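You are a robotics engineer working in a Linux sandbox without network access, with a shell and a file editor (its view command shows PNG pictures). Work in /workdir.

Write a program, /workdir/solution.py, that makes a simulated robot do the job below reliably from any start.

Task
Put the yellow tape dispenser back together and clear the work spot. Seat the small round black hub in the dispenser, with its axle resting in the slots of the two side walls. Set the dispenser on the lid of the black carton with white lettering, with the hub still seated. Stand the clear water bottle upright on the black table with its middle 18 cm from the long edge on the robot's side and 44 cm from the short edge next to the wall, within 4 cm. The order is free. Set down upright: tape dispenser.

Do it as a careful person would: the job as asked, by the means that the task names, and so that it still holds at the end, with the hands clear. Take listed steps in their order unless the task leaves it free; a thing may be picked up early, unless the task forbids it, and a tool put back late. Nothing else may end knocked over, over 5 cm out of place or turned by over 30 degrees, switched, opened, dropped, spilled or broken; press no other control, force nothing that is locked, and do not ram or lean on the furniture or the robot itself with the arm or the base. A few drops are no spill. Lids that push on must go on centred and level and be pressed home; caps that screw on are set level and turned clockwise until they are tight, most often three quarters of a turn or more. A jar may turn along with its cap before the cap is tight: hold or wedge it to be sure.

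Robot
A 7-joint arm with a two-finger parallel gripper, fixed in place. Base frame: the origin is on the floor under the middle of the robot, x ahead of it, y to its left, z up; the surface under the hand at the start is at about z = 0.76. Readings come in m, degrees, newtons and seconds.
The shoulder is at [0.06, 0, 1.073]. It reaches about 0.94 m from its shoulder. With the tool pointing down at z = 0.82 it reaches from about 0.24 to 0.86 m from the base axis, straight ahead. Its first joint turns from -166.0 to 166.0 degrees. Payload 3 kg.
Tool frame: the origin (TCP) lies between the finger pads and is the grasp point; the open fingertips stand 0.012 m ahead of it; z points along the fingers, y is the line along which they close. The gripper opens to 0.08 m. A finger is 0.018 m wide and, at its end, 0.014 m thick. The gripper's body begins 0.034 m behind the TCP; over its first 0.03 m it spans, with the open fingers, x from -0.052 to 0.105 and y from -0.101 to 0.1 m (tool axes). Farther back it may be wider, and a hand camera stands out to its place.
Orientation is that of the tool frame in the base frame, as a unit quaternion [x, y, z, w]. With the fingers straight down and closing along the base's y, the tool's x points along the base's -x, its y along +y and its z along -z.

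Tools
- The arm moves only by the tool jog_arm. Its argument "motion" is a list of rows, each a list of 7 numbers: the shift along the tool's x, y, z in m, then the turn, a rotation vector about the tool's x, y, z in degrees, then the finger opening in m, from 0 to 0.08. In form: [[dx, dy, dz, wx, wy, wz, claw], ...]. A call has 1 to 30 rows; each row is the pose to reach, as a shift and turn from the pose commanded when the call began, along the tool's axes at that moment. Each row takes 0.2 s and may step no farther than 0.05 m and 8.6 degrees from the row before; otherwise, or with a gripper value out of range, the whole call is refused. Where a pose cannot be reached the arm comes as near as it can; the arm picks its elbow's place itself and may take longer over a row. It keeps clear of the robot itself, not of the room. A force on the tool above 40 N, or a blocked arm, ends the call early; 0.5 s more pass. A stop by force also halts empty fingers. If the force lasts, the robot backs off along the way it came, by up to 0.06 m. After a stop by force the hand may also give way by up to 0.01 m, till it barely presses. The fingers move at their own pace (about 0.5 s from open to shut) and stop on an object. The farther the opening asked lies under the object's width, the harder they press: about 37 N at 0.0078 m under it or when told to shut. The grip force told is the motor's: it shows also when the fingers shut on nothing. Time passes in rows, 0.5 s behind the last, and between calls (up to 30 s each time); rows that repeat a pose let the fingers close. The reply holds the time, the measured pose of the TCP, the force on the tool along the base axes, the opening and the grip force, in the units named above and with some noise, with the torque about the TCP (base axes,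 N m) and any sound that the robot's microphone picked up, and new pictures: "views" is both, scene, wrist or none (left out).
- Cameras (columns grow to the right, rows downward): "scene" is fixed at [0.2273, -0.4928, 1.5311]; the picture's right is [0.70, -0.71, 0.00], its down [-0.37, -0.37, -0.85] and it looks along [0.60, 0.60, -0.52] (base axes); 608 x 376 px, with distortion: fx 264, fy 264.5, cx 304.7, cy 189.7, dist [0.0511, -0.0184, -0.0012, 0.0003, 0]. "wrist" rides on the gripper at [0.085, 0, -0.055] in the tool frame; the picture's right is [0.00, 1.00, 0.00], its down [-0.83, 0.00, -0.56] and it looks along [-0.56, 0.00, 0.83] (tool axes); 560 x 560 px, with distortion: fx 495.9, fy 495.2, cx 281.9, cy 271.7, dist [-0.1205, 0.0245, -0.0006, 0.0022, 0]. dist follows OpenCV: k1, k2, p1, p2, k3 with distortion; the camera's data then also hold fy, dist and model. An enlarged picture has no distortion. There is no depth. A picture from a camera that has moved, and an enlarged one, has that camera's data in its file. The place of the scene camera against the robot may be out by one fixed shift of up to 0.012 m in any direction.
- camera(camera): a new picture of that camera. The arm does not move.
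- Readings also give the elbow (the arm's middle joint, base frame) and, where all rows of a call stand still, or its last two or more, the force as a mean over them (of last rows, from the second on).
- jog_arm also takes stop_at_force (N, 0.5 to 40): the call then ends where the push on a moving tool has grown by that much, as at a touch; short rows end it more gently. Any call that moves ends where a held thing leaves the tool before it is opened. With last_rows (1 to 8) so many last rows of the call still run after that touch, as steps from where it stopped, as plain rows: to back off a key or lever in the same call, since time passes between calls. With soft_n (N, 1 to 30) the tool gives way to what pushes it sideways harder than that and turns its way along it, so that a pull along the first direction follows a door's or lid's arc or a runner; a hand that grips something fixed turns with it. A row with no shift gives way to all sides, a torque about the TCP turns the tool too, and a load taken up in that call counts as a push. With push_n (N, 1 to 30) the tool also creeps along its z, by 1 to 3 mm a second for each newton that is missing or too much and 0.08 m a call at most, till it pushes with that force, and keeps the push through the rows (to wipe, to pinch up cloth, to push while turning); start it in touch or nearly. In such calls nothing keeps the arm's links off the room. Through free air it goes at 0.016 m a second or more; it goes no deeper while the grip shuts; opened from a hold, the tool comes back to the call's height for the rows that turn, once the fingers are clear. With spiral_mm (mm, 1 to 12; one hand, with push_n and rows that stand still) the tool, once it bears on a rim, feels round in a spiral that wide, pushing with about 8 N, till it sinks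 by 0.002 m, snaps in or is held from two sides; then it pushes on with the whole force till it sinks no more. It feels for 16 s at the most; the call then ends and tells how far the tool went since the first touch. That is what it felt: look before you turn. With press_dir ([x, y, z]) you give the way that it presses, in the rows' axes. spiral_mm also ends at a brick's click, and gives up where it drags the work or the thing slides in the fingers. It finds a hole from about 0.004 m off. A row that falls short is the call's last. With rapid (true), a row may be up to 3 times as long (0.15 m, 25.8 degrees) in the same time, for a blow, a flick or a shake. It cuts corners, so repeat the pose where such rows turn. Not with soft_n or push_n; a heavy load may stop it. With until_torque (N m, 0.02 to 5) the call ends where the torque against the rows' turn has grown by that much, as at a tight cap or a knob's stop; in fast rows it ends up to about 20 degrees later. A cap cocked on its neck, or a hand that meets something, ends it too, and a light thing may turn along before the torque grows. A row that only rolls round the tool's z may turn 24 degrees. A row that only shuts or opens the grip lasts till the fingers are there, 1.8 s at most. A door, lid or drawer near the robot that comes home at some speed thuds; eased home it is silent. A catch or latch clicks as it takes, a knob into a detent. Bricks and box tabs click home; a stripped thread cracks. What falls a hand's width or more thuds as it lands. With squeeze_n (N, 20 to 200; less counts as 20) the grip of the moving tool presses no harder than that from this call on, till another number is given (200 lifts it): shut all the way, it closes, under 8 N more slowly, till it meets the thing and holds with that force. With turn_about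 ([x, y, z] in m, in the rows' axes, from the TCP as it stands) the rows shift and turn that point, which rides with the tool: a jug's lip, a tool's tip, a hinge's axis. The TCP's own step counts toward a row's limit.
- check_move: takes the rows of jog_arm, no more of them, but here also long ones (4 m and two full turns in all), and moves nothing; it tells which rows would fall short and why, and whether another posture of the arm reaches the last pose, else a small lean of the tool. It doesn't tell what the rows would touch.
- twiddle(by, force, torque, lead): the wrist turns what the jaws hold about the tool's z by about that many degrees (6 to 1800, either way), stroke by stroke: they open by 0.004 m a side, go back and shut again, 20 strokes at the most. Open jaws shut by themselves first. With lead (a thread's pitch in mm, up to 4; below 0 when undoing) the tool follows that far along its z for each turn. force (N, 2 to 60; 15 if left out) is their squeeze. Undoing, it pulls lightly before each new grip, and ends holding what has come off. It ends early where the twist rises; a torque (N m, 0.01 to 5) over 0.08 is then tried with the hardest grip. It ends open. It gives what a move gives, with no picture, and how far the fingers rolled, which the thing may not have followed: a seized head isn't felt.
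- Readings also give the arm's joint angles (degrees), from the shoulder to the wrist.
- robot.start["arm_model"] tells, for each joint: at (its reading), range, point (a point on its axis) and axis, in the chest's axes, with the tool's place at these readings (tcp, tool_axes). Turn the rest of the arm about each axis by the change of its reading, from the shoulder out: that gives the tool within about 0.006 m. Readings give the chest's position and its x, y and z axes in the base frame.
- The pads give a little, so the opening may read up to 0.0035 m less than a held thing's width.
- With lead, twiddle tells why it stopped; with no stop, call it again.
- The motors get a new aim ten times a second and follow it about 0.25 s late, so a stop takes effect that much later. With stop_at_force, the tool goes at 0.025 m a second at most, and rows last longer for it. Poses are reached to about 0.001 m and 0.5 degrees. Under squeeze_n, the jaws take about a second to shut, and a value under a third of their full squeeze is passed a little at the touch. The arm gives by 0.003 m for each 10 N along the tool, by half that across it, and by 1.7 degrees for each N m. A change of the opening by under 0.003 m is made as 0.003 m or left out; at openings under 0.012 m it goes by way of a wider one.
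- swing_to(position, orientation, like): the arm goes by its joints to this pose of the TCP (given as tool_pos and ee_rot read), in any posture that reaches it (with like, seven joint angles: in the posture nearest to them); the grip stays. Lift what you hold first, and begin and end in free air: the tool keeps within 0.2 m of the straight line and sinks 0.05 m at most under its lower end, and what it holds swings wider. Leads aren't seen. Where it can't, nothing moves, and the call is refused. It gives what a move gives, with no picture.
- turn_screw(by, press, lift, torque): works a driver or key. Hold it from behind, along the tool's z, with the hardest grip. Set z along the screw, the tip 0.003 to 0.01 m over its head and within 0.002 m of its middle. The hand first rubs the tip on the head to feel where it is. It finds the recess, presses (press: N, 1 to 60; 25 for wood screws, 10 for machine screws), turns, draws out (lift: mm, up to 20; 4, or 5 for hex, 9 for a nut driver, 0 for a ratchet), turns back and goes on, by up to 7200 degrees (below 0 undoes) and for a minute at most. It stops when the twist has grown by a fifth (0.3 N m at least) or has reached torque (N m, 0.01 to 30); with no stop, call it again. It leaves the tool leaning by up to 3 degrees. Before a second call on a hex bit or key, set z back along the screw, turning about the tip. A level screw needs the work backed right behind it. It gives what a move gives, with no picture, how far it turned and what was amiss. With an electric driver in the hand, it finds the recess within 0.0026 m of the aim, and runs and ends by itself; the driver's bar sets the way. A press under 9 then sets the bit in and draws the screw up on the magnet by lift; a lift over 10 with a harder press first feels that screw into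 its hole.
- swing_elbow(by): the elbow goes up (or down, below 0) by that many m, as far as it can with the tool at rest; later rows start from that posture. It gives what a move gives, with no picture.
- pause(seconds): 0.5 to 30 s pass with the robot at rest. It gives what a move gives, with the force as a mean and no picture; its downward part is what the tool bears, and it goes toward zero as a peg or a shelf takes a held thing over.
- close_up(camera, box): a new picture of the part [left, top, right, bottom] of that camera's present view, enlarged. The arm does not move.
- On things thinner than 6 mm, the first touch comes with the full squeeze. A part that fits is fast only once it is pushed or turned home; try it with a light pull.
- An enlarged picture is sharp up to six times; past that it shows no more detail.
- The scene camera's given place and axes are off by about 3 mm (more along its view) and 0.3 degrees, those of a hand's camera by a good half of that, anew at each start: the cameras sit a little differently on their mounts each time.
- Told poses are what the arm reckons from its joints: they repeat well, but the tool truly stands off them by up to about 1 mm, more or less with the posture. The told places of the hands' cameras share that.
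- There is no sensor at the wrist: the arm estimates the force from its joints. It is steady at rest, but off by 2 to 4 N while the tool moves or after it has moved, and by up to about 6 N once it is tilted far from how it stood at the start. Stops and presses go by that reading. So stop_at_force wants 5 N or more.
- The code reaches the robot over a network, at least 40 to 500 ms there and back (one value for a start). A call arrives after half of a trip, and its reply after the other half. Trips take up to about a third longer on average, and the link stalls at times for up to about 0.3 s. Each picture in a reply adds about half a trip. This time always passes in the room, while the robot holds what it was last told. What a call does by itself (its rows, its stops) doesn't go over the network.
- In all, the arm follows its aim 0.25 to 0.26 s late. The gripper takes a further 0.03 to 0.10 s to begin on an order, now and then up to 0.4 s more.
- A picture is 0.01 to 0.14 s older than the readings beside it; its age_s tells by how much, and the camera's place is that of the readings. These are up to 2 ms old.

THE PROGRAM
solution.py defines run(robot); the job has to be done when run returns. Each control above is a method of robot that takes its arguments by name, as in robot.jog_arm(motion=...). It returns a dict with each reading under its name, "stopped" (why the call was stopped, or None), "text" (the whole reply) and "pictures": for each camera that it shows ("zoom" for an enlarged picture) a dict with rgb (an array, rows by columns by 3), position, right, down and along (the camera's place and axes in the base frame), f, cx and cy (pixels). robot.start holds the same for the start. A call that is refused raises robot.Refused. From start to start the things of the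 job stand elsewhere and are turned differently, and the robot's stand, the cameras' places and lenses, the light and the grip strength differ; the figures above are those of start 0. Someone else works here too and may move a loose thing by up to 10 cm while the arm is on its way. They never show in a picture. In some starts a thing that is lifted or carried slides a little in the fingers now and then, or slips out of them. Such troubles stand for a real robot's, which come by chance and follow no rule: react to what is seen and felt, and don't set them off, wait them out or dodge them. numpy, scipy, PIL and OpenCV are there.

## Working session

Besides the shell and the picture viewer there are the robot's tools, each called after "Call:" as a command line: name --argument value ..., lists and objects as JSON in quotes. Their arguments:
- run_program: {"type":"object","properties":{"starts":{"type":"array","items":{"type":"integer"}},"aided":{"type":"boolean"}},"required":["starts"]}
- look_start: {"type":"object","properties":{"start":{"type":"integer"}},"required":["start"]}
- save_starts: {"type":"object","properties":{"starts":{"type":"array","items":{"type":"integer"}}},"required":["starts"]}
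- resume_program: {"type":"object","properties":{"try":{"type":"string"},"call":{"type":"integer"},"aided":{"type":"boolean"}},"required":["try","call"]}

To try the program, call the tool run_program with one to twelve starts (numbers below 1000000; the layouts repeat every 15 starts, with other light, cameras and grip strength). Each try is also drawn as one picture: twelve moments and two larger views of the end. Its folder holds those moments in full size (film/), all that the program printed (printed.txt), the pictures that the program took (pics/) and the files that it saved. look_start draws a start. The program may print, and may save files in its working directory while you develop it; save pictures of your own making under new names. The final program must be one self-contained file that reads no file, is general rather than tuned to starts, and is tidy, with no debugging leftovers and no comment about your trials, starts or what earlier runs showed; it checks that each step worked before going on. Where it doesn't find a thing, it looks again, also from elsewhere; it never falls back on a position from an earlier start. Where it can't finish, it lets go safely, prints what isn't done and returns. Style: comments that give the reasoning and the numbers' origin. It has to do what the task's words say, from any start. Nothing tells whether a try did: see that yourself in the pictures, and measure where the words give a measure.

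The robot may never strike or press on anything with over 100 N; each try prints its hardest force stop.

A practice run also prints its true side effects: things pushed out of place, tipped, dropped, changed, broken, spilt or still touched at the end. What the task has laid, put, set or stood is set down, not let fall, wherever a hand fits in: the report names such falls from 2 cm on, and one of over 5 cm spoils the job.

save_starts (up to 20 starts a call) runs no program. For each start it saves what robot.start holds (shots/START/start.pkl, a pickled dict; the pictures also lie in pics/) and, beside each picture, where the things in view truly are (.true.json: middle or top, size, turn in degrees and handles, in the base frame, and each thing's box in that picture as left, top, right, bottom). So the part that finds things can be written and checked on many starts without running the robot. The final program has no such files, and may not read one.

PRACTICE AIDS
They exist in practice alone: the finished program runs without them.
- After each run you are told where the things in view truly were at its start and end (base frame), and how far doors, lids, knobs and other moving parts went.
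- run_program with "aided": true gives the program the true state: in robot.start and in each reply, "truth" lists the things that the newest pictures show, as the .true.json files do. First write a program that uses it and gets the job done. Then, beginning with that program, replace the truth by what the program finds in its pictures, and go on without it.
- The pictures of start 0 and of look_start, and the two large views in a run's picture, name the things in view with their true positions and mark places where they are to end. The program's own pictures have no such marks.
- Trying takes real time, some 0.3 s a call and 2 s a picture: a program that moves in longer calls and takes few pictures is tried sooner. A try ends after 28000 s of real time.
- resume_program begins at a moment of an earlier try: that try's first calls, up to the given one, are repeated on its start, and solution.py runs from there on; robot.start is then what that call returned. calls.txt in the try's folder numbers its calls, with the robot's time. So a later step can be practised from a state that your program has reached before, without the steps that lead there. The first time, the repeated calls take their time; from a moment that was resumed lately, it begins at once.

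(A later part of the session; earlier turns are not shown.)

Call:
run_program --starts '[0,1,2,3,4,5,6,7,8,9,10,11]' --aided true

```text
start 0: the program ran to its end; ended at 280 s after 181 calls; force stops 1, the hardest at 47 N; side effects: none; picture: runs/066_start0/film.png
truly, at the start (base frame, m): tape hub middle [0.565, -0.065, 0.781], turned 120.0 degrees; tape dispenser middle [0.795, -0.095, 0.811], turned 171.0 degrees; water bottle middle [0.722, 0.361, 0.878], turned 38.0 degrees; black work table top [0.61, -0.187, 0.76], turned 90.0 degrees
truly, at the end (base frame, m): tape hub middle [0.742, 0.492, 1.107], turned -1.0 degrees; dispenser hub seat top [0.742, 0.49, 1.07], turned -90.0 degrees; tape dispenser middle [0.708, 0.49, 1.085], turned -90.0 degrees; water bottle middle [0.404, 0.201, 0.878], turned 38.0 degrees; black work table top [0.61, -0.187, 0.76], turned 90.0 degrees; bottle cap middle [0.404, 0.201, 0.991], turned 38.0 degrees; bucket lid middle [0.406, 0.453, 1.038], turned 90.0 degrees
truly, parts that move: carton lid turns from 0 (shut) to 115 (open) degrees: -0 at the start, -0 to -0 on the way, -0 at the end
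Setback: injected

start 1: the program ran to its end; ended at 372 s after 216 calls; force stops 0; side effects: none; picture: runs/066_start1/film.png
truly, at the start (base frame, m): tape hub middle [0.565, -0.115, 0.781], turned 120.0 degrees; dispenser hub seat top [0.876, 0.103, 0.796], turned -83.0 degrees; tape dispenser middle [0.843, 0.099, 0.811], turned -83.0 degrees; carton top top [0.719, 0.498, 1.034], turned 90.0 degrees; water bottle middle [0.722, 0.311, 0.878], turned 38.0 degrees; black work table top [0.61, -0.237, 0.76], turned 90.0 degrees; bucket lid middle [0.406, 0.403, 1.038], turned 90.0 degrees; red bucket middle [0.406, 0.403, 0.888], turned 90.0 degrees
truly, at the end (base frame, m): tape hub middle [0.732, 0.521, 1.107], turned 44.0 degrees; tape dispenser middle [0.708, 0.497, 1.085], turned -45.0 degrees; water bottle middle [0.403, 0.15, 0.878], turned 52.0 degrees; black work table top [0.61, -0.237, 0.76], turned 90.0 degrees; bottle cap middle [0.403, 0.15, 0.991], turned 52.0 degrees; bucket lid middle [0.406, 0.403, 1.038], turned 90.0 degrees
truly, parts that move: carton lid turns from 0 (shut) to 115 (open) degrees: -0 at the start, -0 to -0 on the way, -0 at the end
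Setback: injected

start 2: the program ran to its end; ended at 382 s after 227 calls; force stops 0; side effects: none; picture: runs/066_start2/film.png
truly, at the start (base frame, m): tape hub middle [0.565, -0.165, 0.781], turned 120.0 degrees; dispenser hub seat top [0.952, -0.016, 0.796], turned -7.0 degrees; tape dispenser middle [0.948, -0.049, 0.811], turned -7.0 degrees; carton top top [0.719, 0.448, 1.034], turned 90.0 degrees; water bottle middle [0.722, 0.261, 0.878], turned 38.0 degrees; bucket lid middle [0.406, 0.353, 1.038], turned 90.0 degrees; bottle cap middle [0.722, 0.261, 0.991], turned 38.0 degrees; red bucket middle [0.406, 0.353, 0.888], turned 90.0 degrees; carton lid middle [0.719, 0.446, 1.033], turned to -0.0 degrees (shut 0.0, open 115.0); berry filling pail lid middle [0.603, 0.452, 0.936], turned 82.0 degrees
truly, at the end (base frame, m): tape hub middle [0.752, 0.446, 1.107], turned 0.0 degrees; dispenser hub seat top [0.753, 0.446, 1.07], turned -90.0 degrees; tape dispenser middle [0.719, 0.446, 1.085], turned -90.0 degrees; carton top top [0.719, 0.448, 1.034], turned 90.0 degrees; water bottle middle [0.401, 0.1, 0.878], turned 53.0 degrees; bottle cap middle [0.401, 0.1, 0.991], turned 53.0 degrees; bucket lid middle [0.406, 0.353, 1.038], turned 90.0 degrees
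truly, parts that move: carton lid turns from 0 (shut) to 115 (open) degrees: -0 at the start, -0 to -0 on the way, -0 at the end
Setback: injected

start 3: the program ran to its end; ended at 545 s after 329 calls; force stops 0; side effects: none; picture: runs/066_start3/film.png
truly, at the start (base frame, m): tape hub middle [0.354, -0.445, 0.781], turned 75.0 degrees; dispenser hub seat top [0.676, -0.62, 0.796], turned -58.0 degrees; tape dispenser middle [0.648, -0.637, 0.811], turned -58.0 degrees; carton top top [0.896, -0.121, 1.034], turned 45.0 degrees; water bottle middle [0.765, -0.255, 0.878], turned -7.0 degrees; black work table top [0.299, -0.564, 0.76], turned 45.0 degrees
truly, at the end (base frame, m): tape hub middle [0.92, -0.114, 1.107], turned 0.0 degrees; tape dispenser middle [0.887, -0.115, 1.085], turned -90.0 degrees; water bottle middle [0.433, -0.141, 0.878], turned 8.0 degrees; black work table top [0.299, -0.564, 0.76], turned 45.0 degrees; bottle cap middle [0.433, -0.141, 0.991], turned 8.0 degrees; bucket lid middle [0.607, 0.033, 1.038], turned 45.0 degrees; red bucket middle [0.607, 0.033, 0.888], turned 45.0 degrees
truly, parts that move: carton lid turns from 0 (shut) to 115 (open) degrees: -0 at the start, -0 to -0 on the way, -0 at the end
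Setback: injected
Setback: the hub is no longer where it was

start 4: the program crashed; ended at 916 s after 521 calls; force stops 0; side effects: hub on the floor; dispenser was dropped, not set down; hub does not stay where it was left; tape dispenser was let fall 12 cm into its place; picture: runs/066_start4/film.png
truly, at the start (base frame, m): tape hub middle [0.615, -0.065, 0.781], turned 120.0 degrees; dispenser hub seat top [0.921, -0.083, 0.796], turned -114.0 degrees; tape dispenser middle [0.891, -0.069, 0.811], turned -114.0 degrees; carton top top [0.769, 0.548, 1.034], turned 90.0 degrees; water bottle middle [0.772, 0.361, 0.878], turned 38.0 degrees; black work table top [0.66, -0.187, 0.76], turned 90.0 degrees; bucket lid middle [0.456, 0.453, 1.038], turned 90.0 degrees
truly, at the end (base frame, m): dispenser hub seat top [0.672, -0.122, 0.796], turned -106.0 degrees; tape dispenser middle [0.64, -0.113, 0.811], turned -106.0 degrees; carton top top [0.769, 0.548, 1.034], turned 90.0 degrees; water bottle middle [0.772, 0.361, 0.878], turned 38.0 degrees; black work table top [0.66, -0.187, 0.76], turned 90.0 degrees; brown tape roll middle [0.595, -0.57, 0.772], turned 110.0 degrees; clear tape roll middle [0.61, -0.7, 0.772], turned 110.0 degrees; large purple rag middle [0.765, -0.59, 0.774], its own corners [[0.801, -0.424, 0.775], [0.671, -0.599, 0.76], [0.751, -0.741, 0.767], [0.837, -0.589, 0.766]], 31% lying open; spare flowered rag middle [0.813, -0.471, 0.767], its own corners [[0.827, -0.329, 0.761], [0.755, -0.479, 0.762], [0.792, -0.609, 0.762], [0.845, -0.456, 0.785]], 41% lying open; rear old tape scrap middle [0.691, -0.166, 0.79], turned 164.0 degrees
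truly, parts that move: carton lid turns from 0 (shut) to 115 (open) degrees: -0 at the start, -0 to -0 on the way, -0 at the end; glaze pail handle turns from 0 (shut) to 236 (open) degrees: -0 at the start, -0 to -0 on the way, -0 at the end; spray bottle trigger turns from 0 (shut) to 20 (open) degrees: -0 at the start, -0 to -0 on the way, -0 at the end
Setback: injected
Setback: no clear way leads to the pose
Setback: the fingers closed to 0 mm
Setback: the hub is not to be seen
call cap

start 5: the program ran to its end; ended at 415 s after 215 calls; force stops 0; side effects: none; picture: runs/066_start5/film.png
truly, at the start (base frame, m): tape hub middle [0.565, -0.015, 0.781], turned 120.0 degrees; dispenser hub seat top [0.885, 0.056, 0.796], turned -16.0 degrees; tape dispenser middle [0.876, 0.024, 0.811], turned -16.0 degrees; carton top top [0.719, 0.598, 1.034], turned 90.0 degrees; water bottle middle [0.722, 0.411, 0.878], turned 38.0 degrees; black work table top [0.61, -0.137, 0.76], turned 90.0 degrees; bucket lid middle [0.406, 0.503, 1.038], turned 90.0 degrees
truly, at the end (base frame, m): tape hub middle [0.744, 0.539, 1.107], turned 23.0 degrees; dispenser hub seat top [0.744, 0.537, 1.07], turned -88.0 degrees; tape dispenser middle [0.711, 0.536, 1.085], turned -88.0 degrees; water bottle middle [0.407, 0.255, 0.878], turned 53.0 degrees; black work table top [0.61, -0.137, 0.76], turned 90.0 degrees; bottle cap middle [0.407, 0.255, 0.991], turned 53.0 degrees; bucket lid middle [0.406, 0.503, 1.038], turned 90.0 degrees
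truly, parts that move: carton lid turns from 0 (shut) to 115 (open) degrees: -0 at the start, -0 to -0 on the way, -0 at the end
Setback: injected
Setback: the arm did not get where it was sent
Setback: the fingers touched something on their way to the hub

start 6: the program crashed; ended at 1125 s after 521 calls; force stops 0; side effects: none; picture: runs/066_start6/film.png
truly, at the start (base frame, m): tape hub middle [0.565, -0.165, 0.781], turned 120.0 degrees; dispenser hub seat top [0.873, 0.102, 0.796], turned -180.0 degrees; tape dispenser middle [0.873, 0.135, 0.811], turned -180.0 degrees; carton top top [0.719, 0.448, 1.034], turned 90.0 degrees; water bottle middle [0.722, 0.261, 0.878], turned 38.0 degrees; bucket lid middle [0.406, 0.353, 1.038], turned 90.0 degrees
truly, at the end (base frame, m): tape hub middle [0.362, -0.294, 0.766], turned -139.0 degrees; dispenser hub seat top [0.521, -0.432, 0.796], turned -129.0 degrees; tape dispenser middle [0.495, -0.411, 0.811], turned -129.0 degrees; carton top top [0.719, 0.448, 1.034], turned 90.0 degrees; water bottle middle [0.722, 0.261, 0.878], turned 38.0 degrees; black work table top [0.61, -0.287, 0.76], turned 90.0 degrees; front old tape scrap middle [0.488, -0.358, 0.788], turned -39.0 degrees
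truly, parts that move: carton lid turns from 0 (shut) to 115 (open) degrees: -0 at the start, -0 to -0 on the way, -0 at the end; glaze pail handle turns from 0 (shut) to 236 (open) degrees: -0 at the start, -0 to -0 on the way, -0 at the end
Setback: injected
Setback: the hub is no longer where it was
Setback: the fingers closed to 0 mm
Setback: the hub is not to be seen
Setback: the hub is not to be seen
call cap

start 7: the program ran to its end; ended at 353 s after 233 calls; force stops 0; side effects: none; picture: runs/066_start7/film.png
truly, at the start (base frame, m): tape hub middle [0.615, -0.015, 0.781], turned 120.0 degrees; dispenser hub seat top [0.897, 0.226, 0.796], turned -5.0 degrees; tape dispenser middle [0.894, 0.193, 0.811], turned -5.0 degrees; carton top top [0.769, 0.598, 1.034], turned 90.0 degrees; water bottle middle [0.772, 0.411, 0.878], turned 38.0 degrees; black work table top [0.66, -0.137, 0.76], turned 90.0 degrees
truly, at the end (base frame, m): tape dispenser middle [0.676, 0.574, 1.085], turned 0.0 degrees; water bottle middle [0.453, 0.25, 0.878], turned 38.0 degrees; black work table top [0.66, -0.137, 0.76], turned 90.0 degrees; bottle cap middle [0.453, 0.25, 0.991], turned 38.0 degrees; bucket lid middle [0.456, 0.503, 1.038], turned 90.0 degrees
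truly, parts that move: carton lid turns from 0 (shut) to 115 (open) degrees: -0 at the start, -0 to -0 on the way, -0 at the end
Setback: injected

start 8: the program crashed; ended at 817 s after 521 calls; force stops 0; side effects: none; picture: runs/066_start8/film.png
truly, at the start (base frame, m): tape hub middle [0.565, -0.115, 0.781], turned 120.0 degrees; dispenser hub seat top [0.857, 0.183, 0.796], turned -13.0 degrees; tape dispenser middle [0.85, 0.151, 0.811], turned -13.0 degrees; carton top top [0.719, 0.498, 1.034], turned 90.0 degrees; water bottle middle [0.722, 0.311, 0.878], turned 38.0 degrees; black work table top [0.61, -0.237, 0.76], turned 90.0 degrees
truly, at the end (base frame, m): tape hub middle [0.734, 0.519, 1.107], turned 45.0 degrees; tape dispenser middle [0.709, 0.496, 1.085], turned -46.0 degrees; water bottle middle [0.722, 0.311, 0.878], turned 38.0 degrees; rear old tape scrap middle [0.78, 0.514, 1.064], turned -136.0 degrees; bottle cap middle [0.722, 0.311, 0.991], turned 38.0 degrees; carton lid middle [0.719, 0.496, 1.033], turned to -0.0 degrees (shut 0.0, open 115.0); decorating set carton middle [0.719, 0.498, 0.985], turned 90.0 degrees; berry filling pail lid middle [0.603, 0.502, 0.936], turned 82.0 degrees; bucket lid middle [0.406, 0.403, 1.038], turned 90.0 degrees
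truly, parts that move: carton lid turns from 0 (shut) to 115 (open) degrees: -0 at the start, -0 to -0 on the way, -0 at the end; glaze pail handle turns from 0 (shut) to 236 (open) degrees: -0 at the start, -0 to -0 on the way, -0 at the end
Setback: the dispenser slides in the fingers
Setback: injected
Setback: the fingers closed to 1 mm
Setback: the fingers closed to 1 mm
call cap

start 9: the program ran to its end; ended at 401 s after 233 calls; force stops 1, the hardest at 40 N; side effects: none; picture: runs/066_start9/film.png
truly, at the start (base frame, m): tape hub middle [0.565, -0.165, 0.781], turned 120.0 degrees; tape dispenser middle [0.909, -0.08, 0.811], turned -19.0 degrees; carton top top [0.719, 0.448, 1.034], turned 90.0 degrees; water bottle middle [0.722, 0.261, 0.878], turned 38.0 degrees; black work table top [0.61, -0.287, 0.76], turned 90.0 degrees; bucket lid middle [0.406, 0.353, 1.038], turned 90.0 degrees; red bucket middle [0.406, 0.353, 0.888], turned 90.0 degrees
truly, at the end (base frame, m): tape hub middle [0.753, 0.446, 1.107], turned -1.0 degrees; tape dispenser middle [0.719, 0.446, 1.085], turned -90.0 degrees; water bottle middle [0.4, 0.107, 0.878], turned 53.0 degrees; black work table top [0.61, -0.287, 0.76], turned 90.0 degrees; bottle cap middle [0.4, 0.107, 0.991], turned 53.0 degrees; bucket lid middle [0.406, 0.353, 1.038], turned 90.0 degrees
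truly, parts that move: carton lid turns from 0 (shut) to 115 (open) degrees: -0 at the start, -0 to -0 on the way, -0 at the end
Setback: injected

start 10: the program ran to its end; ended at 463 s after 245 calls; force stops 0; side effects: none; picture: runs/066_start10/film.png
truly, at the start (base frame, m): tape hub middle [0.565, -0.115, 0.781], turned 120.0 degrees; dispenser hub seat top [0.866, 0.177, 0.796], turned 115.0 degrees; tape dispenser middle [0.896, 0.192, 0.811], turned 115.0 degrees; carton top top [0.719, 0.498, 1.034], turned 90.0 degrees; water bottle middle [0.722, 0.311, 0.878], turned 38.0 degrees; black work table top [0.61, -0.237, 0.76], turned 90.0 degrees; bucket lid middle [0.406, 0.403, 1.038], turned 90.0 degrees
truly, at the end (base frame, m): tape hub middle [0.732, 0.521, 1.107], turned 45.0 degrees; tape dispenser middle [0.708, 0.498, 1.085], turned -45.0 degrees; water bottle middle [0.401, 0.153, 0.878], turned 53.0 degrees; bottle cap middle [0.401, 0.153, 0.991], turned 53.0 degrees; bucket lid middle [0.406, 0.403, 1.038], turned 90.0 degrees; red bucket middle [0.406, 0.403, 0.888], turned 90.0 degrees
truly, parts that move: carton lid turns from 0 (shut) to 115 (open) degrees: -0 at the start, -0 to -0 on the way, -0 at the end
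Setback: what was held has slipped out of the fingers
Setback: injected

start 11: the program ran to its end; ended at 461 s after 304 calls; force stops 0; side effects: none; picture: runs/066_start11/film.png
truly, at the start (base frame, m): tape hub middle [0.389, -0.481, 0.781], turned 75.0 degrees; dispenser hub seat top [0.493, -0.6, 0.796], turned 57.0 degrees; tape dispenser middle [0.521, -0.618, 0.811], turned 57.0 degrees; carton top top [0.931, -0.156, 1.034], turned 45.0 degrees; water bottle middle [0.801, -0.291, 0.878], turned -7.0 degrees; bucket lid middle [0.643, -0.002, 1.038], turned 45.0 degrees; bottle cap middle [0.801, -0.291, 0.991], turned -7.0 degrees
truly, at the end (base frame, m): tape hub middle [0.909, -0.213, 1.107], turned -45.0 degrees; dispenser hub seat top [0.91, -0.213, 1.07], turned -135.0 degrees; tape dispenser middle [0.886, -0.189, 1.085], turned -135.0 degrees; water bottle middle [0.463, -0.176, 0.878], turned -7.0 degrees; bottle cap middle [0.463, -0.176, 0.991], turned -7.0 degrees; bucket lid middle [0.643, -0.002, 1.038], turned 45.0 degrees
truly, parts that move: carton lid turns from 0 (shut) to 115 (open) degrees: -0 at the start, -0 to -0 on the way, -0 at the end
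Setback: injected
```

```bash
cd /workdir; for s in 0 9; do echo "=== $s"; awk '/INJECT/{f=1} f' runs/066_start$s/log.txt | cut -c1-200 | head -32; done
```

```text
=== 0
[ 129.5 #82] INJECT topple 1 98 [1.7 0.9 0.9]
[ 149.4 #98]   feel False  | q[ 1 44 -2 92 -5 25 14] gap 0.0782 F[-2.9 -0.1 -0.5] z 0.8581
[ 149.4 #98]   approach [795.1 -95.1 760.5] az80.7 zt0.0@158  
[ 154.6 #100]   clasp None  | q[ 2 44 -3 92 -5 24 14] gap 0.0271 F[-2.6 -3.9  1.2] z 0.8586
[ 162.1 #102]    stopped: stopped in row 2: the force on the tool passed its limit at 47 N (the readings are from after the stop); the c [-4.2, -1.6, -0.6] 0.0267
[ 163.2 #103] gap 0.0257 [-3.1  0.7 -2.5]
[ 164.8 #104]    (moved tape hub [ 0.725 -0.114  0.839] -> [ 0.781 -0.113  0.833] -88.0 90 )
[ 164.8 #104]    (moved tape dispenser [ 0.74  -0.08   0.824] -> [ 0.779 -0.08   0.811] -176.0 0 )
[ 167.2 #106] !! SETBACK injected
[ 167.2 #106] > recover
[ 167.2 #106]   recover None  
[ 171.0 #109]   find_dispenser [779.2 -80.5 760.9] az94.0 zt0.0@-175 | true [0.779, -0.08, 0.811] -176.0 0  shares[0.42, 0.88, 0.14, 0.16, 0.89]
[ 174.1 #111]   find_hub_in_dispenser [-33.3   0.   73.7] az89.1 zt90.6@88 | true [0.781, -0.113, 0.833] -88.0 90  shares[0.4, 0.29, 1.0, 0.43, 0.43, 0.32]
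[ 178.5 #114]   find_lid [ 719.4  546.  1034.6] az0.2 zt0.0@115 | true [0.719, 0.548, 1.034] 90.0 None  shares[0.98, 0.29, 0.98, 0.98, 0.98, 0.98]
[ 178.5 #114] > bring_to_lid
[ 184.1 #118]   refit Dispenser [779.6 -82.4 761. ] az93.9 zt0.0@149 shares[1.0]
[ 186.2 #120]   refit Dispenser [779.6 -84.6 760.9] az93.9 zt0.0@129 shares[1.0]
[ 194.7 #126]   feel False  | q[  2  50  -6  84 -16  46 -85] gap 0.0799 F[-1.8  1.4 -0.4] z 0.8123
[ 194.7 #126]   approach [779.3 -80.5 760.9] az93.9 zt0.0@129  
[ 197.9 #128]   clasp None  | q[  2  49  -6  84 -16  46 -85] gap 0.067 F[-2.2 -0.3 -1.1] z 0.8122
[ 216.8 #139]    stopped: stopped in row 15: the force on the tool changed by as much as was asked; the commanded pose now lies on the r [-2.9, 0.4, -5.6] 0.067
[ 218.0 #140]   feel True  | q[  28   44   20   57  -23   67 -133] gap 0.067 F[-4.1 -0.2 -5.8] z 1.0888
[ 222.2 #143]   bring_to_lid None  
[ 226.5 #145]   find_dispenser [ 708.1  488.5 1034.8] az-179.4 zt0.0@-135 | true [0.708, 0.49, 1.085] -90.0 0  shares[0.86, 0.44, 0.15, 0.24, 0.15]
[ 228.8 #147]   find_hub_in_dispenser [-31.9  -0.4  75.4] az89.8 zt90.5@90 | true [0.742, 0.492, 1.107] -1.0 90  shares[0.32, 0.26, 0.63, 0.33, 0.4, 0.27]
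[ 231.4 #149]   find_bottle [722.9 360.1 991.9] az-0.0 zt0.0@93 | true [0.722, 0.361, 0.878] 38.0 0  shares[0.94, 0.15, 0.0, 0.0, 0.35]
[ 231.4 #149] > move_bottle
[ 237.6 #153]   refit Bottle [721.3 360.7 991.6] az-0.1 zt0.0@100 shares[1.0]
[ 239.6 #155]   refit Bottle [721.2 361.9 991.8] az-0.2 zt0.0@-92 shares[0.94]
[ 250.9 #164]   feel False  | q[ 17  41   7  75  34  64 -98] gap 0.0792 F[-1.2 -0.9 -1.4] z 0.9896
[ 250.9 #164]   approach [721.2 361.9 991.8] az-0.2 zt0.0@-92  
[ 255.9 #166]   clasp None  | q[ 17  41   7  75  34  64 -98] gap 0.031 F[-0.7 -0.9 -1.2] z 0.9896
=== 9
[ 219.5 #127] INJECT topple 1 70 [0.2 0.1 0.1]
[ 242.8 #143]   feel False  | q[ -50   16    9  133   31   36 -118] gap 0.0777 F[ 1.8 -0.4  0.4] z 0.8575
[ 242.8 #143]   approach [ 531.  -372.2  760.2] az141.3 zt0.0@142  
[ 247.6 #145]   clasp None  | q[ -50   16    9  134   31   35 -119] gap 0.027 F[ 3.7 -2.2  0.9] z 0.8586
[ 256.0 #147]    stopped: stopped in row 2: the force on the tool passed its limit at 40 N (the readings are from after the stop); the c [-0.2, 1.3, 0.7] 0.0252
[ 257.2 #148] gap 0.0252 [-0.4  1.1 -0.1]
[ 259.1 #149]    (moved tape hub [ 0.52  -0.439  0.841] -> [ 0.535 -0.413  0.833] -33.0 90 )
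[ 259.1 #149]    (moved tape dispenser [ 0.498 -0.411  0.822] -> [ 0.507 -0.394  0.811] -122.0 0 )
[ 261.7 #151] !! SETBACK injected
[ 261.7 #151] > recover
[ 261.7 #151]   recover None  
[ 266.0 #153]   find_dispenser [ 506.  -393.9  760. ] az148.3 zt0.0@100 | true [0.507, -0.394, 0.811] -122.0 0  shares[0.98, 0.69, 0.98]
[ 270.7 #155]   find_hub_in_dispenser [-33.6   0.2  73.5] az89.6 zt90.3@89 | true [0.535, -0.413, 0.833] -33.0 90  shares[0.46, 0.33, 1.0, 0.62, 0.55, 0.34]
[ 278.1 #158]   find_lid [ 718.3  446.3 1033.4] az-0.0 zt0.0@113 | true [0.719, 0.448, 1.034] 90.0 None  shares[0.95, 0.54, 0.41, 0.95, 0.95, 0.95]
[ 278.1 #158] > bring_to_lid
[ 287.7 #163]   refit Dispenser [ 506.8 -393.9  760.4] az148.2 zt0.0@122 shares[1.0]
[ 289.9 #165]   refit Dispenser [ 507.3 -394.6  760.4] az148.3 zt0.0@138 shares[1.0]
[ 302.4 #174]   feel False  | q[ -53   29   10  129  -10    7 -184] gap 0.0798 F[1.8 0.6 0.6] z 0.8107
[ 302.4 #174]   approach [ 506.1 -393.8  760.4] az148.3 zt0.0@138  
[ 305.8 #176]   clasp None  | q[ -53   29   10  129  -10    7 -184] gap 0.0676 F[2.1 1.9 0.4] z 0.8108
[ 330.5 #190]    stopped: stopped in row 15: the force on the tool changed by as much as was asked; the commanded pose now lies on the r [0.4, 0.4, -3.6] 0.0676
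[ 331.8 #191]   feel True  | q[  13   46   41   61  -41   72 -129] gap 0.0676 F[ 0.3  0.1 -4.4] z 1.0851
[ 337.1 #194]   bring_to_lid None  
[ 341.5 #196]   find_dispenser [ 718.1  445.5 1034. ] az-179.8 zt0.0@-113 | true [0.719, 0.446, 1.085] -90.0 0  shares[0.86, 0.44, 0.1, 0.24, 0.15]
[ 344.3 #198]   find_hub_in_dispenser [-33.7   0.1  74. ] az89.8 zt90.1@90 | true [0.753, 0.446, 1.107] -1.0 90  shares[0.25, 0.24, 0.85, 0.5, 0.51, 0.33]
[ 346.9 #200]   find_bottle [721.2 260.1 992. ] az0.0 zt0.0@140 | true [0.722, 0.261, 0.878] 38.0 0  shares[1.0, 0.04]
[ 346.9 #200] > move_bottle
[ 354.0 #204]   refit Bottle [721.1 261.5 991.9] az-0.0 zt0.0@-78 shares[1.0]
[ 356.2 #206]   refit Bottle [721.  262.1 992.1] az-0.0 zt0.0@-77 shares[1.0]
[ 368.6 #215]   feel False  | q[   6   35   10   85   32   65 -106] gap 0.0798 F[-0.1 -1.6 -0.4] z 0.9895
[ 368.6 #215]   approach [721.  262.1 992.1] az-0.0 zt0.0@-77  
[ 373.2 #217]   clasp None  | q[   6   35   10   85   32   65 -106] gap 0.031 F[ 0.  -1.5 -0.4] z 0.9895
```

```bash
cd /workdir; for s in 4 6; do echo "=== $s"; awk '/INJECT/{f=1} f' runs/066_start$s/log.txt | grep -v "^  " | cut -c1-200 | head -62; done
```

```text
=== 4
[ 210.8 #138] INJECT drop 0.165 0
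[ 212.4 #139]    (moved tape hub [ 0.666 -0.09   0.997] -> [0.9   0.203 0.77 ] 97.0 180 )
[ 212.4 #139]    (moved tape dispenser [ 0.635 -0.078  0.975] -> [0.668 0.033 0.794] 80.0 98 )
[ 212.4 #139]    (moved torn wrapper [0.721 0.063 0.76 ] -> [0.717 0.05  0.76 ] None None )
[ 213.5 #140] !! SETBACK injected
[ 213.5 #140] > recover
[ 217.1 #143]   recover None  
[ 225.1 #148]   find_dispenser [658.4 -18.5 801.7] az170.8 zt98.0@81 | true [0.668, 0.033, 0.794] 80.0 98  shares[0.09, 0.95, 0.95, 0.47, 0.18, 0.21]
[ 225.1 #148] > right_dispenser
[ 229.9 #152]   refit Dispenser [658.6 -18.9 801.8] az170.8 zt98.0@81 shares[0.91]
[ 231.8 #154]   refit Dispenser [658.5 -18.5 801.9] az170.7 zt98.0@81 shares[0.9]
[ 240.2 #160]   feel False  | q[ 20  29  -6 123 -25  39 -46] gap 0.08 F[-1.6  1.   2. ] z 0.7964
[ 240.2 #160]   approach [658.5 -18.5 801.9] az170.7 zt98.0@81  
[ 242.3 #161]    (moved tape dispenser [0.668 0.033 0.794] -> [0.659 0.023 0.794] 73.0 98 )
[ 243.4 #162]   clasp None  | q[ 20  29  -6 123 -25  39 -46] gap 0.0233 F[-1.4  1.6  0.2] z 0.7966
[ 252.3 #164]    (moved tape dispenser [ 0.643 -0.101  0.821] -> [ 0.64  -0.113  0.811] -106.0 0 )
[ 254.7 #166]   right_dispenser None  
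[ 259.2 #170]   find_dispenser [ 638.3 -114.1  759.6] az164.2 zt0.0@-17 | true [0.64, -0.113, 0.811] -106.0 0  shares[0.53, 1.0, 0.45, 1.0, 0.13, 0.45]
[ 284.2 #182]   find_hub_in_dispenser None | true [0.897, 0.208, 0.766] 97.0 180  shares[0.23, 0.2, 0.0, 0.25, 0.31, 0.26]
[ 405.1 #244] !! SETBACK no clear way leads to the pose shares[0.33, 0.38, 0.36, 0.42, 0.4, 0.42]
[ 405.1 #244] > recover
[ 409.0 #247]   recover None  
[ 416.2 #251]   find_dispenser [ 638.5 -114.1  759.8] az164.1 zt0.0@85 | true [0.64, -0.113, 0.811] -106.0 0  shares[1.0, 0.56, 0.14, 0.09, 0.14]
[ 443.0 #264]   find_hub_in_dispenser None | true [0.884, 0.209, 0.766] 97.0 180  shares[0.15, 0.29, 0.0, 0.17, 0.2, 0.08]
[ 556.0 #325]   find_hub [878.1 210.  765.9] az-0.0 zt0.5@-5 | true [0.879, 0.211, 0.766] 97.0 180  shares[0.28, 0.26, 0.29, 0.61, 0.43, 0.37]
[ 556.0 #325] > take_hub
[ 562.2 #330]   refit_hub [877.6 210.7 765.3] az-30.0 zt0.2@-100 ([0.878, 0.211, 0.766], 180) shares[0.73]
[ 564.2 #332]   refit_hub [877.4 210.4 765.9] az-30.0 zt0.4@-120 ([0.878, 0.211, 0.766], 180) shares[0.79]
[ 570.8 #336]   feel False  | q[-2 73 22 59 36 30 91] gap 0.08 F[-0.2 -1.5  0.2] z 0.7773
[ 570.8 #336]   approach [877.4 210.4 765.9] az-30.0 zt0.4@-120  
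[ 573.0 #337]    (moved tape hub [0.877 0.211 0.766] -> [1.914 0.513 0.015] 132.0 13 )
[ 574.1 #338]    (moved tape hub [1.914 0.513 0.015] -> [ 1.914  0.513 -0.012] 132.0 0 )
[ 574.1 #338] !! SETBACK the fingers closed to 0 mm
[ 574.1 #338] > recover
[ 576.3 #339]    (moved tape hub [ 1.914  0.513 -0.012] -> [ 1.914  0.513 -0.121] 132.0 0 )
[ 577.8 #340]    (moved tape hub [ 1.914  0.513 -0.121] -> [ 1.914  0.513 -0.215] 132.0 0 )
[ 579.0 #341]    (moved tape hub [ 1.914  0.513 -0.215] -> [ 1.914  0.513 -0.287] 132.0 0 )
[ 579.0 #341]   recover None  
[ 581.6 #342]    (moved tape hub [ 1.914  0.513 -0.287] -> [ 1.914  0.513 -0.443] 132.0 0 )
[ 583.4 #343]    (moved tape hub [ 1.914  0.513 -0.443] -> [ 1.914  0.513 -0.552] 132.0 0 )
[ 584.2 #344]    (moved tape hub [ 1.914  0.513 -0.552] -> [ 1.914  0.513 -0.6  ] 132.0 0 )
[ 584.2 #344]   find_dispenser [ 638.6 -114.2  759.4] az164.0 zt0.0@-102 | true [0.64, -0.113, 0.811] -106.0 0  shares[0.77, 0.55, 0.53, 0.19, 0.22]
[ 588.0 #345]    (moved tape hub [ 1.914  0.513 -0.6  ] -> [ 1.914  0.513 -0.831] 132.0 0 )
[ 588.8 #346]    (moved tape hub [ 1.914  0.513 -0.831] -> [ 1.914  0.513 -0.879] 132.0 0 )
[ 592.2 #347]    (moved tape hub [ 1.914  0.513 -0.879] -> [ 1.914  0.513 -1.084] 132.0 0 ) shares[0.29, 0.33, 0.0, 0.34, 0.33, 0.33]
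[ 595.5 #348]    (moved tape hub [ 1.914  0.513 -1.084] -> [ 1.914  0.513 -1.282] 132.0 0 )
[ 596.2 #349]    (moved tape hub [ 1.914  0.513 -1.282] -> [ 1.914  0.513 -1.33 ] 132.0 0 )
[ 599.0 #350]    (moved tape hub [ 1.914  0.513 -1.33 ] -> [ 1.914  0.513 -1.499] 132.0 0 ) shares[0.26, 0.05, 0.0, 0.18, 0.09, 0.09]
[ 601.7 #351]    (moved tape hub [ 1.914  0.513 -1.499] -> [ 1.914  0.513 -1.66 ] 132.0 0 )
[ 604.4 #352]    (moved tape hub [ 1.914  0.513 -1.66 ] -> [ 1.914  0.513 -1.821] 132.0 0 )
[ 605.1 #353]    (moved tape hub [ 1.914  0.513 -1.821] -> [ 1.914  0.513 -1.869] 132.0 0 )
[ 607.0 #354]    (moved tape hub [ 1.914  0.513 -1.869] -> [ 1.914  0.513 -1.982] 132.0 0 ) shares[0.26, 0.21, 0.0, 0.26, 0.4, 0.23]
[ 608.8 #355]    (moved tape hub [ 1.914  0.513 -1.982] -> [ 1.914  0.513 -2.086] 132.0 0 )
[ 609.5 #356]    (moved tape hub [ 1.914  0.513 -2.086] -> [ 1.914  0.513 -2.135] 132.0 0 )
[ 609.5 #356]   find_hub_in_dispenser None | true [1.914, 0.513, -2.135] 132.0 0  shares[0.1, 0.31, 0.0, 0.22, 0.19, 0.31]
[ 612.1 #357]    (moved tape hub [ 1.914  0.513 -2.135] -> [ 1.914  0.513 -2.29 ] 132.0 0 )
[ 614.5 #358]    (moved tape hub [ 1.914  0.513 -2.29 ] -> [ 1.914  0.513 -2.436] 132.0 0 )
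[ 615.3 #359]    (moved tape hub [ 1.914  0.513 -2.436] -> [ 1.914  0.513 -2.484] 132.0 0 )
[ 618.2 #360]    (moved tape hub [ 1.914  0.513 -2.484] -> [ 1.914  0.513 -2.658] 132.0 0 )
[ 619.0 #361]    (moved tape hub [ 1.914  0.513 -2.658] -> [ 1.914  0.513 -2.707] 132.0 0 )
[ 621.5 #362]    (moved tape hub [ 1.914  0.513 -2.707] -> [ 1.914  0.513 -2.859] 132.0 0 )
[ 623.2 #363]    (moved tape hub [ 1.914  0.513 -2.859] -> [ 1.914  0.513 -2.958] 132.0 0 )
=== 6
[ 237.9 #122] INJECT topple -1 70 [0.2 0.1 0.9]
[ 261.1 #135]   feel False  | q[-29  16  -6 133 -32  36 -60] gap 0.0777 F[ 0.8  1.1 -0.3] z 0.8574
[ 261.1 #135]   approach [ 532.2 -368.1  760.4] az141.6 zt0.0@145  
[ 266.2 #137]   clasp None  | q[-29  16  -6 134 -32  36 -59] gap 0.0269 F[ 3.5 -0.2  0.3] z 0.8587
[ 278.6 #140] gap 0.0274 [1.6 3.5 1.6]
[ 280.7 #141]    (moved tape hub [ 0.606 -0.319  0.826] -> [ 0.633 -0.283  0.782] -23.0 15 )
[ 280.7 #141]    (moved tape dispenser [ 0.568 -0.312  0.818] -> [ 0.577 -0.303  0.794] 52.0 98 )
[ 283.7 #143] !! SETBACK injected
[ 283.7 #143] > recover
[ 283.7 #143]   recover None  
[ 289.8 #147]   find_dispenser [ 545.5 -343.4  802. ] az143.2 zt98.0@53 | true [0.577, -0.303, 0.794] 52.0 98  shares[0.1, 0.9, 0.9, 0.45, 0.17, 0.48]
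[ 289.8 #147] > right_dispenser
[ 295.6 #151]   refit Dispenser [ 545.2 -344.1  802. ] az143.4 zt98.0@53 shares[0.91]
[ 298.3 #153]   refit Dispenser [ 545.1 -344.   802.1] az143.3 zt98.0@53 shares[0.9]
[ 311.3 #161]   feel False  | q[-14  27  -7 127 -28  36 -49] gap 0.0797 F[-0.6  1.8  0.7] z 0.7963
[ 311.3 #161]   approach [ 545.1 -344.   802.1] az143.3 zt98.0@53  
[ 316.5 #163]   clasp None  | q[-14  26  -7 128 -28  35 -49] gap 0.0255 F[0.9 3.3 0.3] z 0.7965
[ 329.8 #167]   right_dispenser None  
[ 333.1 #169]   find_dispenser [ 493.4 -410.4  759.7] az141.1 zt0.0@179 | true [0.495, -0.411, 0.811] -129.0 0  shares[0.93, 0.93, 0.56, 0.5, 0.08]
[ 363.2 #181]   find_hub_in_dispenser None | true [0.597, -0.281, 0.767] -26.0 0  shares[0.14, 0.1, 0.0, 0.2, 0.2, 0.13]
[ 367.2 #183]   find_hub [ 590.6 -285.5  781. ] az-0.3 zt8.1@11 | true [0.598, -0.281, 0.767] -26.0 0  shares[0.71, 0.68, 0.72]
[ 367.2 #183] > take_hub
[ 377.9 #189]   refit_hub None ([0.595, -0.268, 0.766], 0) shares[0.41, 0.44]
[ 377.9 #189] !! SETBACK the hub is no longer where it was
[ 377.9 #189] > recover
[ 377.9 #189]   recover None  
[ 386.0 #193]   find_dispenser [ 493.3 -410.7  760.3] az141.1 zt0.0@79 | true [0.495, -0.411, 0.811] -129.0 0  shares[1.0, 1.0, 0.19, 0.39, 0.09]
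[ 418.2 #206]   find_hub_in_dispenser None | true [0.565, -0.248, 0.766] -26.0 0  shares[0.12, 0.1, 0.0, 0.18, 0.19, 0.12]
[ 423.0 #208]   find_hub [ 558.7 -248.8  766. ] az0.0 zt1.3@-29 | true [0.56, -0.249, 0.766] -26.0 0  shares[0.93, 0.7, 0.69]
[ 423.0 #208] > take_hub
[ 430.7 #213]   refit_hub [ 551.6 -247.   766.4] az90.0 zt0.6@-32 ([0.552, -0.247, 0.766], 0) shares[0.97]
[ 433.6 #215]   refit_hub [ 549.4 -246.8  766.9] az90.0 zt0.2@-92 ([0.55, -0.247, 0.767], 0) shares[0.96]
[ 446.2 #223]    (moved tape hub [ 0.549 -0.246  0.767] -> [ 0.35  -0.254  0.766] -139.0 180 )
[ 447.8 #224]   feel False  | q[-17  51  -5  85 -11  86 -17] gap 0.0799 F[-1.3  0.1 -3.8] z 0.7790
[ 447.8 #224]   approach [ 549.4 -246.8  766.9] az90.0 zt0.2@-92  
[ 451.8 #226] !! SETBACK the fingers closed to 0 mm
[ 451.8 #226] > recover
[ 457.5 #229]   recover None  
[ 462.7 #232]   find_dispenser [ 493.5 -410.4  760.4] az141.1 zt0.0@145 | true [0.495, -0.411, 0.811] -129.0 0  shares[1.0, 1.0, 0.64, 0.65, 0.1]
[ 494.2 #245]   find_hub_in_dispenser None | true [0.348, -0.258, 0.767] -139.0 180  shares[0.12, 0.11, 0.0, 0.18, 0.19, 0.13]
[ 785.9 #372] !! SETBACK the hub is not to be seen shares[0.21, 0.21, 0.23, 0.27, 0.22, 0.29]
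[ 785.9 #372] > recover
[ 785.9 #372]   recover None  
[ 792.8 #375]   find_dispenser [ 493.3 -410.4  759.6] az141.2 zt0.0@-140 | true [0.495, -0.411, 0.811] -129.0 0  shares[1.0, 0.6, 1.0, 0.39, 0.1]
[ 822.6 #387]   find_hub_in_dispenser None | true [0.354, -0.278, 0.766] -139.0 180  shares[0.12, 0.11, 0.0, 0.11, 0.25, 0.13]
[1120.0 #519] !! SETBACK the hub is not to be seen shares[0.28, 0.33, 0.29, 0.31, 0.31, 0.44]
[1120.0 #519] > recover
[1120.0 #519]   recover None  
[1124.6 #521] Traceback (most recent call last):
SystemExit: call cap

[1124.6 #521] end mount [ 2.09  0.05 -2.  ] [-0.01 -0.1  -0.02] goal [0.4   0.103 0.76 ]
```

```bash
cd /workdir; for s in 8; do echo "=== $s"; awk '/INJECT/{f=1} f' runs/066_start$s/log.txt | grep -v "^  " | grep -v "recover\|refit\|approach" | cut -c1-190 | head -90; done
```

```text
=== 8
[ 261.6 #179] INJECT drop 0.07 -40
[ 263.0 #180]    (moved tape hub [ 0.59  -0.32   0.897] -> [ 0.71  -0.126  0.766] 8.0 0 )
[ 263.0 #180]    (moved tape dispenser [ 0.569 -0.291  0.881] -> [ 0.643 -0.165  0.794] 44.0 98 )
[ 264.0 #181] !! SETBACK injected
[ 278.6 #190]   find_dispenser [ 605.7 -201.   801.5] az134.3 zt98.0@44 | true [0.643, -0.165, 0.794] 44.0 98  shares[0.08, 0.92, 0.55, 0.14, 0.13, 0.29]
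[ 278.6 #190] > right_dispenser
[ 290.4 #199]    (moved tape hub [ 0.688 -0.118  0.766] -> [ 0.778 -0.11   0.799] 41.0 96 )
[ 291.5 #200]    (moved tape hub [ 0.778 -0.11   0.799] -> [ 0.818 -0.069  0.766] 119.0 180 )
[ 291.5 #200]   feel False  | q[  0  34  -4 113 -16  49 -35] gap 0.08 F[-0.1  1.   3.8] z 0.7960
[ 295.9 #202]   clasp None  | q[  1  33  -4 113 -17  48 -35] gap 0.025 F[2.2 2.  3. ] z 0.7963
[ 307.1 #206]   right_dispenser None  
[ 310.2 #208]   find_dispenser [ 552.4 -244.8  760.2] az125.8 zt0.0@123 | true [0.554, -0.245, 0.811] -144.0 0  shares[1.0, 1.0, 0.68, 0.68, 0.09]
[ 329.1 #220]   find_hub_in_dispenser None | true [0.819, -0.067, 0.767] 119.0 180  shares[0.45, 0.3, 0.0, 0.45, 0.39, 0.3]
[ 442.9 #279]   find_hub [810.4 -67.2 765.9] az0.0 zt0.8@-12 | true [0.812, -0.067, 0.766] 119.0 180  shares[0.55, 0.38, 0.36, 0.77, 0.56, 0.51]
[ 442.9 #279] > take_hub
[ 461.3 #294]   feel False  | q[ 13  67 -14  62 -37  64 -63] gap 0.08 F[0.1 1.  3.1] z 0.7773
[ 464.8 #295]    (moved tape hub [ 0.81  -0.067  0.766] -> [ 0.684 -0.242  0.766] 34.0 180 )
[ 465.9 #296] !! SETBACK the fingers closed to 1 mm
[ 475.4 #303]   find_dispenser [ 552.4 -244.9  760. ] az125.7 zt0.0@-23 | true [0.554, -0.245, 0.811] -144.0 0  shares[1.0, 0.45, 1.0, 0.34, 0.08]
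[ 493.0 #314]   find_hub_in_dispenser None | true [0.683, -0.24, 0.767] 34.0 180  shares[0.3, 0.23, 0.0, 0.32, 0.35, 0.23]
[ 645.2 #399]   find_hub [ 679.6 -228.4  765.9] az-0.0 zt0.5@17 | true [0.681, -0.228, 0.766] 34.0 180  shares[0.54, 0.37, 0.34, 0.76, 0.52, 0.54]
[ 645.2 #399] > take_hub
[ 662.9 #414]   feel False  | q[ -1  59 -12  74 -28  75 -45] gap 0.0798 F[-0.8  2.4  2.2] z 0.7777
[ 666.5 #415]    (moved tape hub [ 0.68  -0.227  0.766] -> [ 0.659 -0.264  0.783] -89.0 17 )
[ 667.5 #416] !! SETBACK the fingers closed to 1 mm
[ 670.8 #418]    (moved tape hub [ 0.663 -0.269  0.783] -> [ 0.667 -0.269  0.766] -98.0 0 )
[ 677.1 #423]   find_dispenser [ 551.9 -245.7  760.2] az125.5 zt0.0@-4 | true [0.554, -0.245, 0.811] -144.0 0  shares[0.98, 0.26, 0.98, 0.49, 0.1]
[ 694.2 #434]   find_hub_in_dispenser None | true [0.693, -0.254, 0.766] -98.0 0  shares[0.42, 0.17, 0.0, 0.42, 0.33, 0.17]
[ 700.7 #437]   find_hub [ 690.  -247.6  765.9] az-0.0 zt0.6@26 | true [0.691, -0.247, 0.766] -98.0 0  shares[0.95, 0.73, 0.73]
[ 700.7 #437] > take_hub
[ 717.2 #451]    (moved tape hub [ 0.688 -0.233  0.766] -> [ 0.692 -0.236  0.781] -97.0 13 )
[ 718.2 #452]   feel False  | q[ -4  61  -9  70 -31  77 -45] gap 0.08 F[-1.6  2.6  2.7] z 0.7779
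[ 721.4 #454]   clasp None  | q[ -4  61  -9  70 -31  77 -45] gap 0.0745 F[-1.6  2.6  2.7] z 0.7779
[ 723.4 #455]   take_hub None  
[ 723.4 #455] > seat_hub
[ 729.2 #459]   hub_in_hand [ 2.8  0.3 -2.3] az89.7 zt147.4@-1   shares[0.93, 0.93, 0.92]
[ 732.0 #461]   hub_in_hand [ 4.1  0.4 -0.6] az90.0 zt148.2@0   shares[0.95, 0.95, 0.95]
[ 732.0 #461]   aim_at_slots [ 574.4 -271.2  835.6] az-144.4 zt121.8@36 | true [0.554, -0.245, 0.811] -144.0 0  shares[0.95]
[ 743.0 #469]    stopped: stopped in row 19: the force on the tool changed by as much as was asked; the commanded pose now lies on the r [-2.6, 0.5, -1.0] 0.0742
[ 744.1 #470]   feel True  | q[ -46   30    6  122   84   53 -146] gap 0.0742 F[-3.2 -1.8 -1.7] z 0.8404
[ 747.7 #473]   seat_hub None  
[ 752.8 #476]   find_dispenser [ 550.7 -247.7  760.2] az124.0 zt0.0@-10 | true [0.552, -0.247, 0.811] -146.0 0  shares[0.98, 0.44, 0.98, 0.1, 0.08]
[ 756.4 #478]   find_hub_in_dispenser [-33.6   0.2  73.5] az89.9 zt90.4@90 | true [0.57, -0.276, 0.833] -56.0 90  shares[0.42, 0.29, 1.0, 0.48, 0.47, 0.32]
[ 760.6 #481]   find_lid [ 718.5  495.8 1033.1] az-0.1 zt0.0@109 | true [0.719, 0.498, 1.034] 90.0 None  shares[0.97, 0.39, 0.84, 0.97, 0.97, 0.97]
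[ 760.6 #481] > bring_to_lid
[ 780.2 #497]   feel False  | q[ -18   25  -11  135  -28    7 -124] gap 0.0783 F[-0.5  0.   1.6] z 0.8114
[ 783.2 #499]   clasp None  | q[ -18   25  -10  135  -27    7 -124] gap 0.0675 F[-1.7  1.1  2.4] z 0.8111
[ 792.5 #505]    sunk 3.4 z [0.631 0.171 1.125]
[ 802.8 #512]    stopped: stopped in row 14: the force on the tool changed by as much as was asked; the commanded pose now lies on the r [-0.1, -1.1, -3.7] 0.0657
[ 803.9 #513]   feel True  | q[  22   44   26   58  -18   65 -181] gap 0.0657 F[ 2.2 -0.5 -4.7] z 1.0915
[ 808.3 #516]   bring_to_lid None  
[ 814.2 #519]   find_dispenser [ 707.7  494.7 1033.3] az-135.7 zt0.0@-38 | true [0.709, 0.496, 1.085] -46.0 0  shares[0.91, 0.39, 0.22, 0.11]
[ 816.9 #521] Traceback (most recent call last):
SystemExit: call cap

[ 816.9 #521] end mount [-2.15  1.85  4.67] [0.   0.14 0.03] goal [0.40108631 0.15420367 0.76      ]
```

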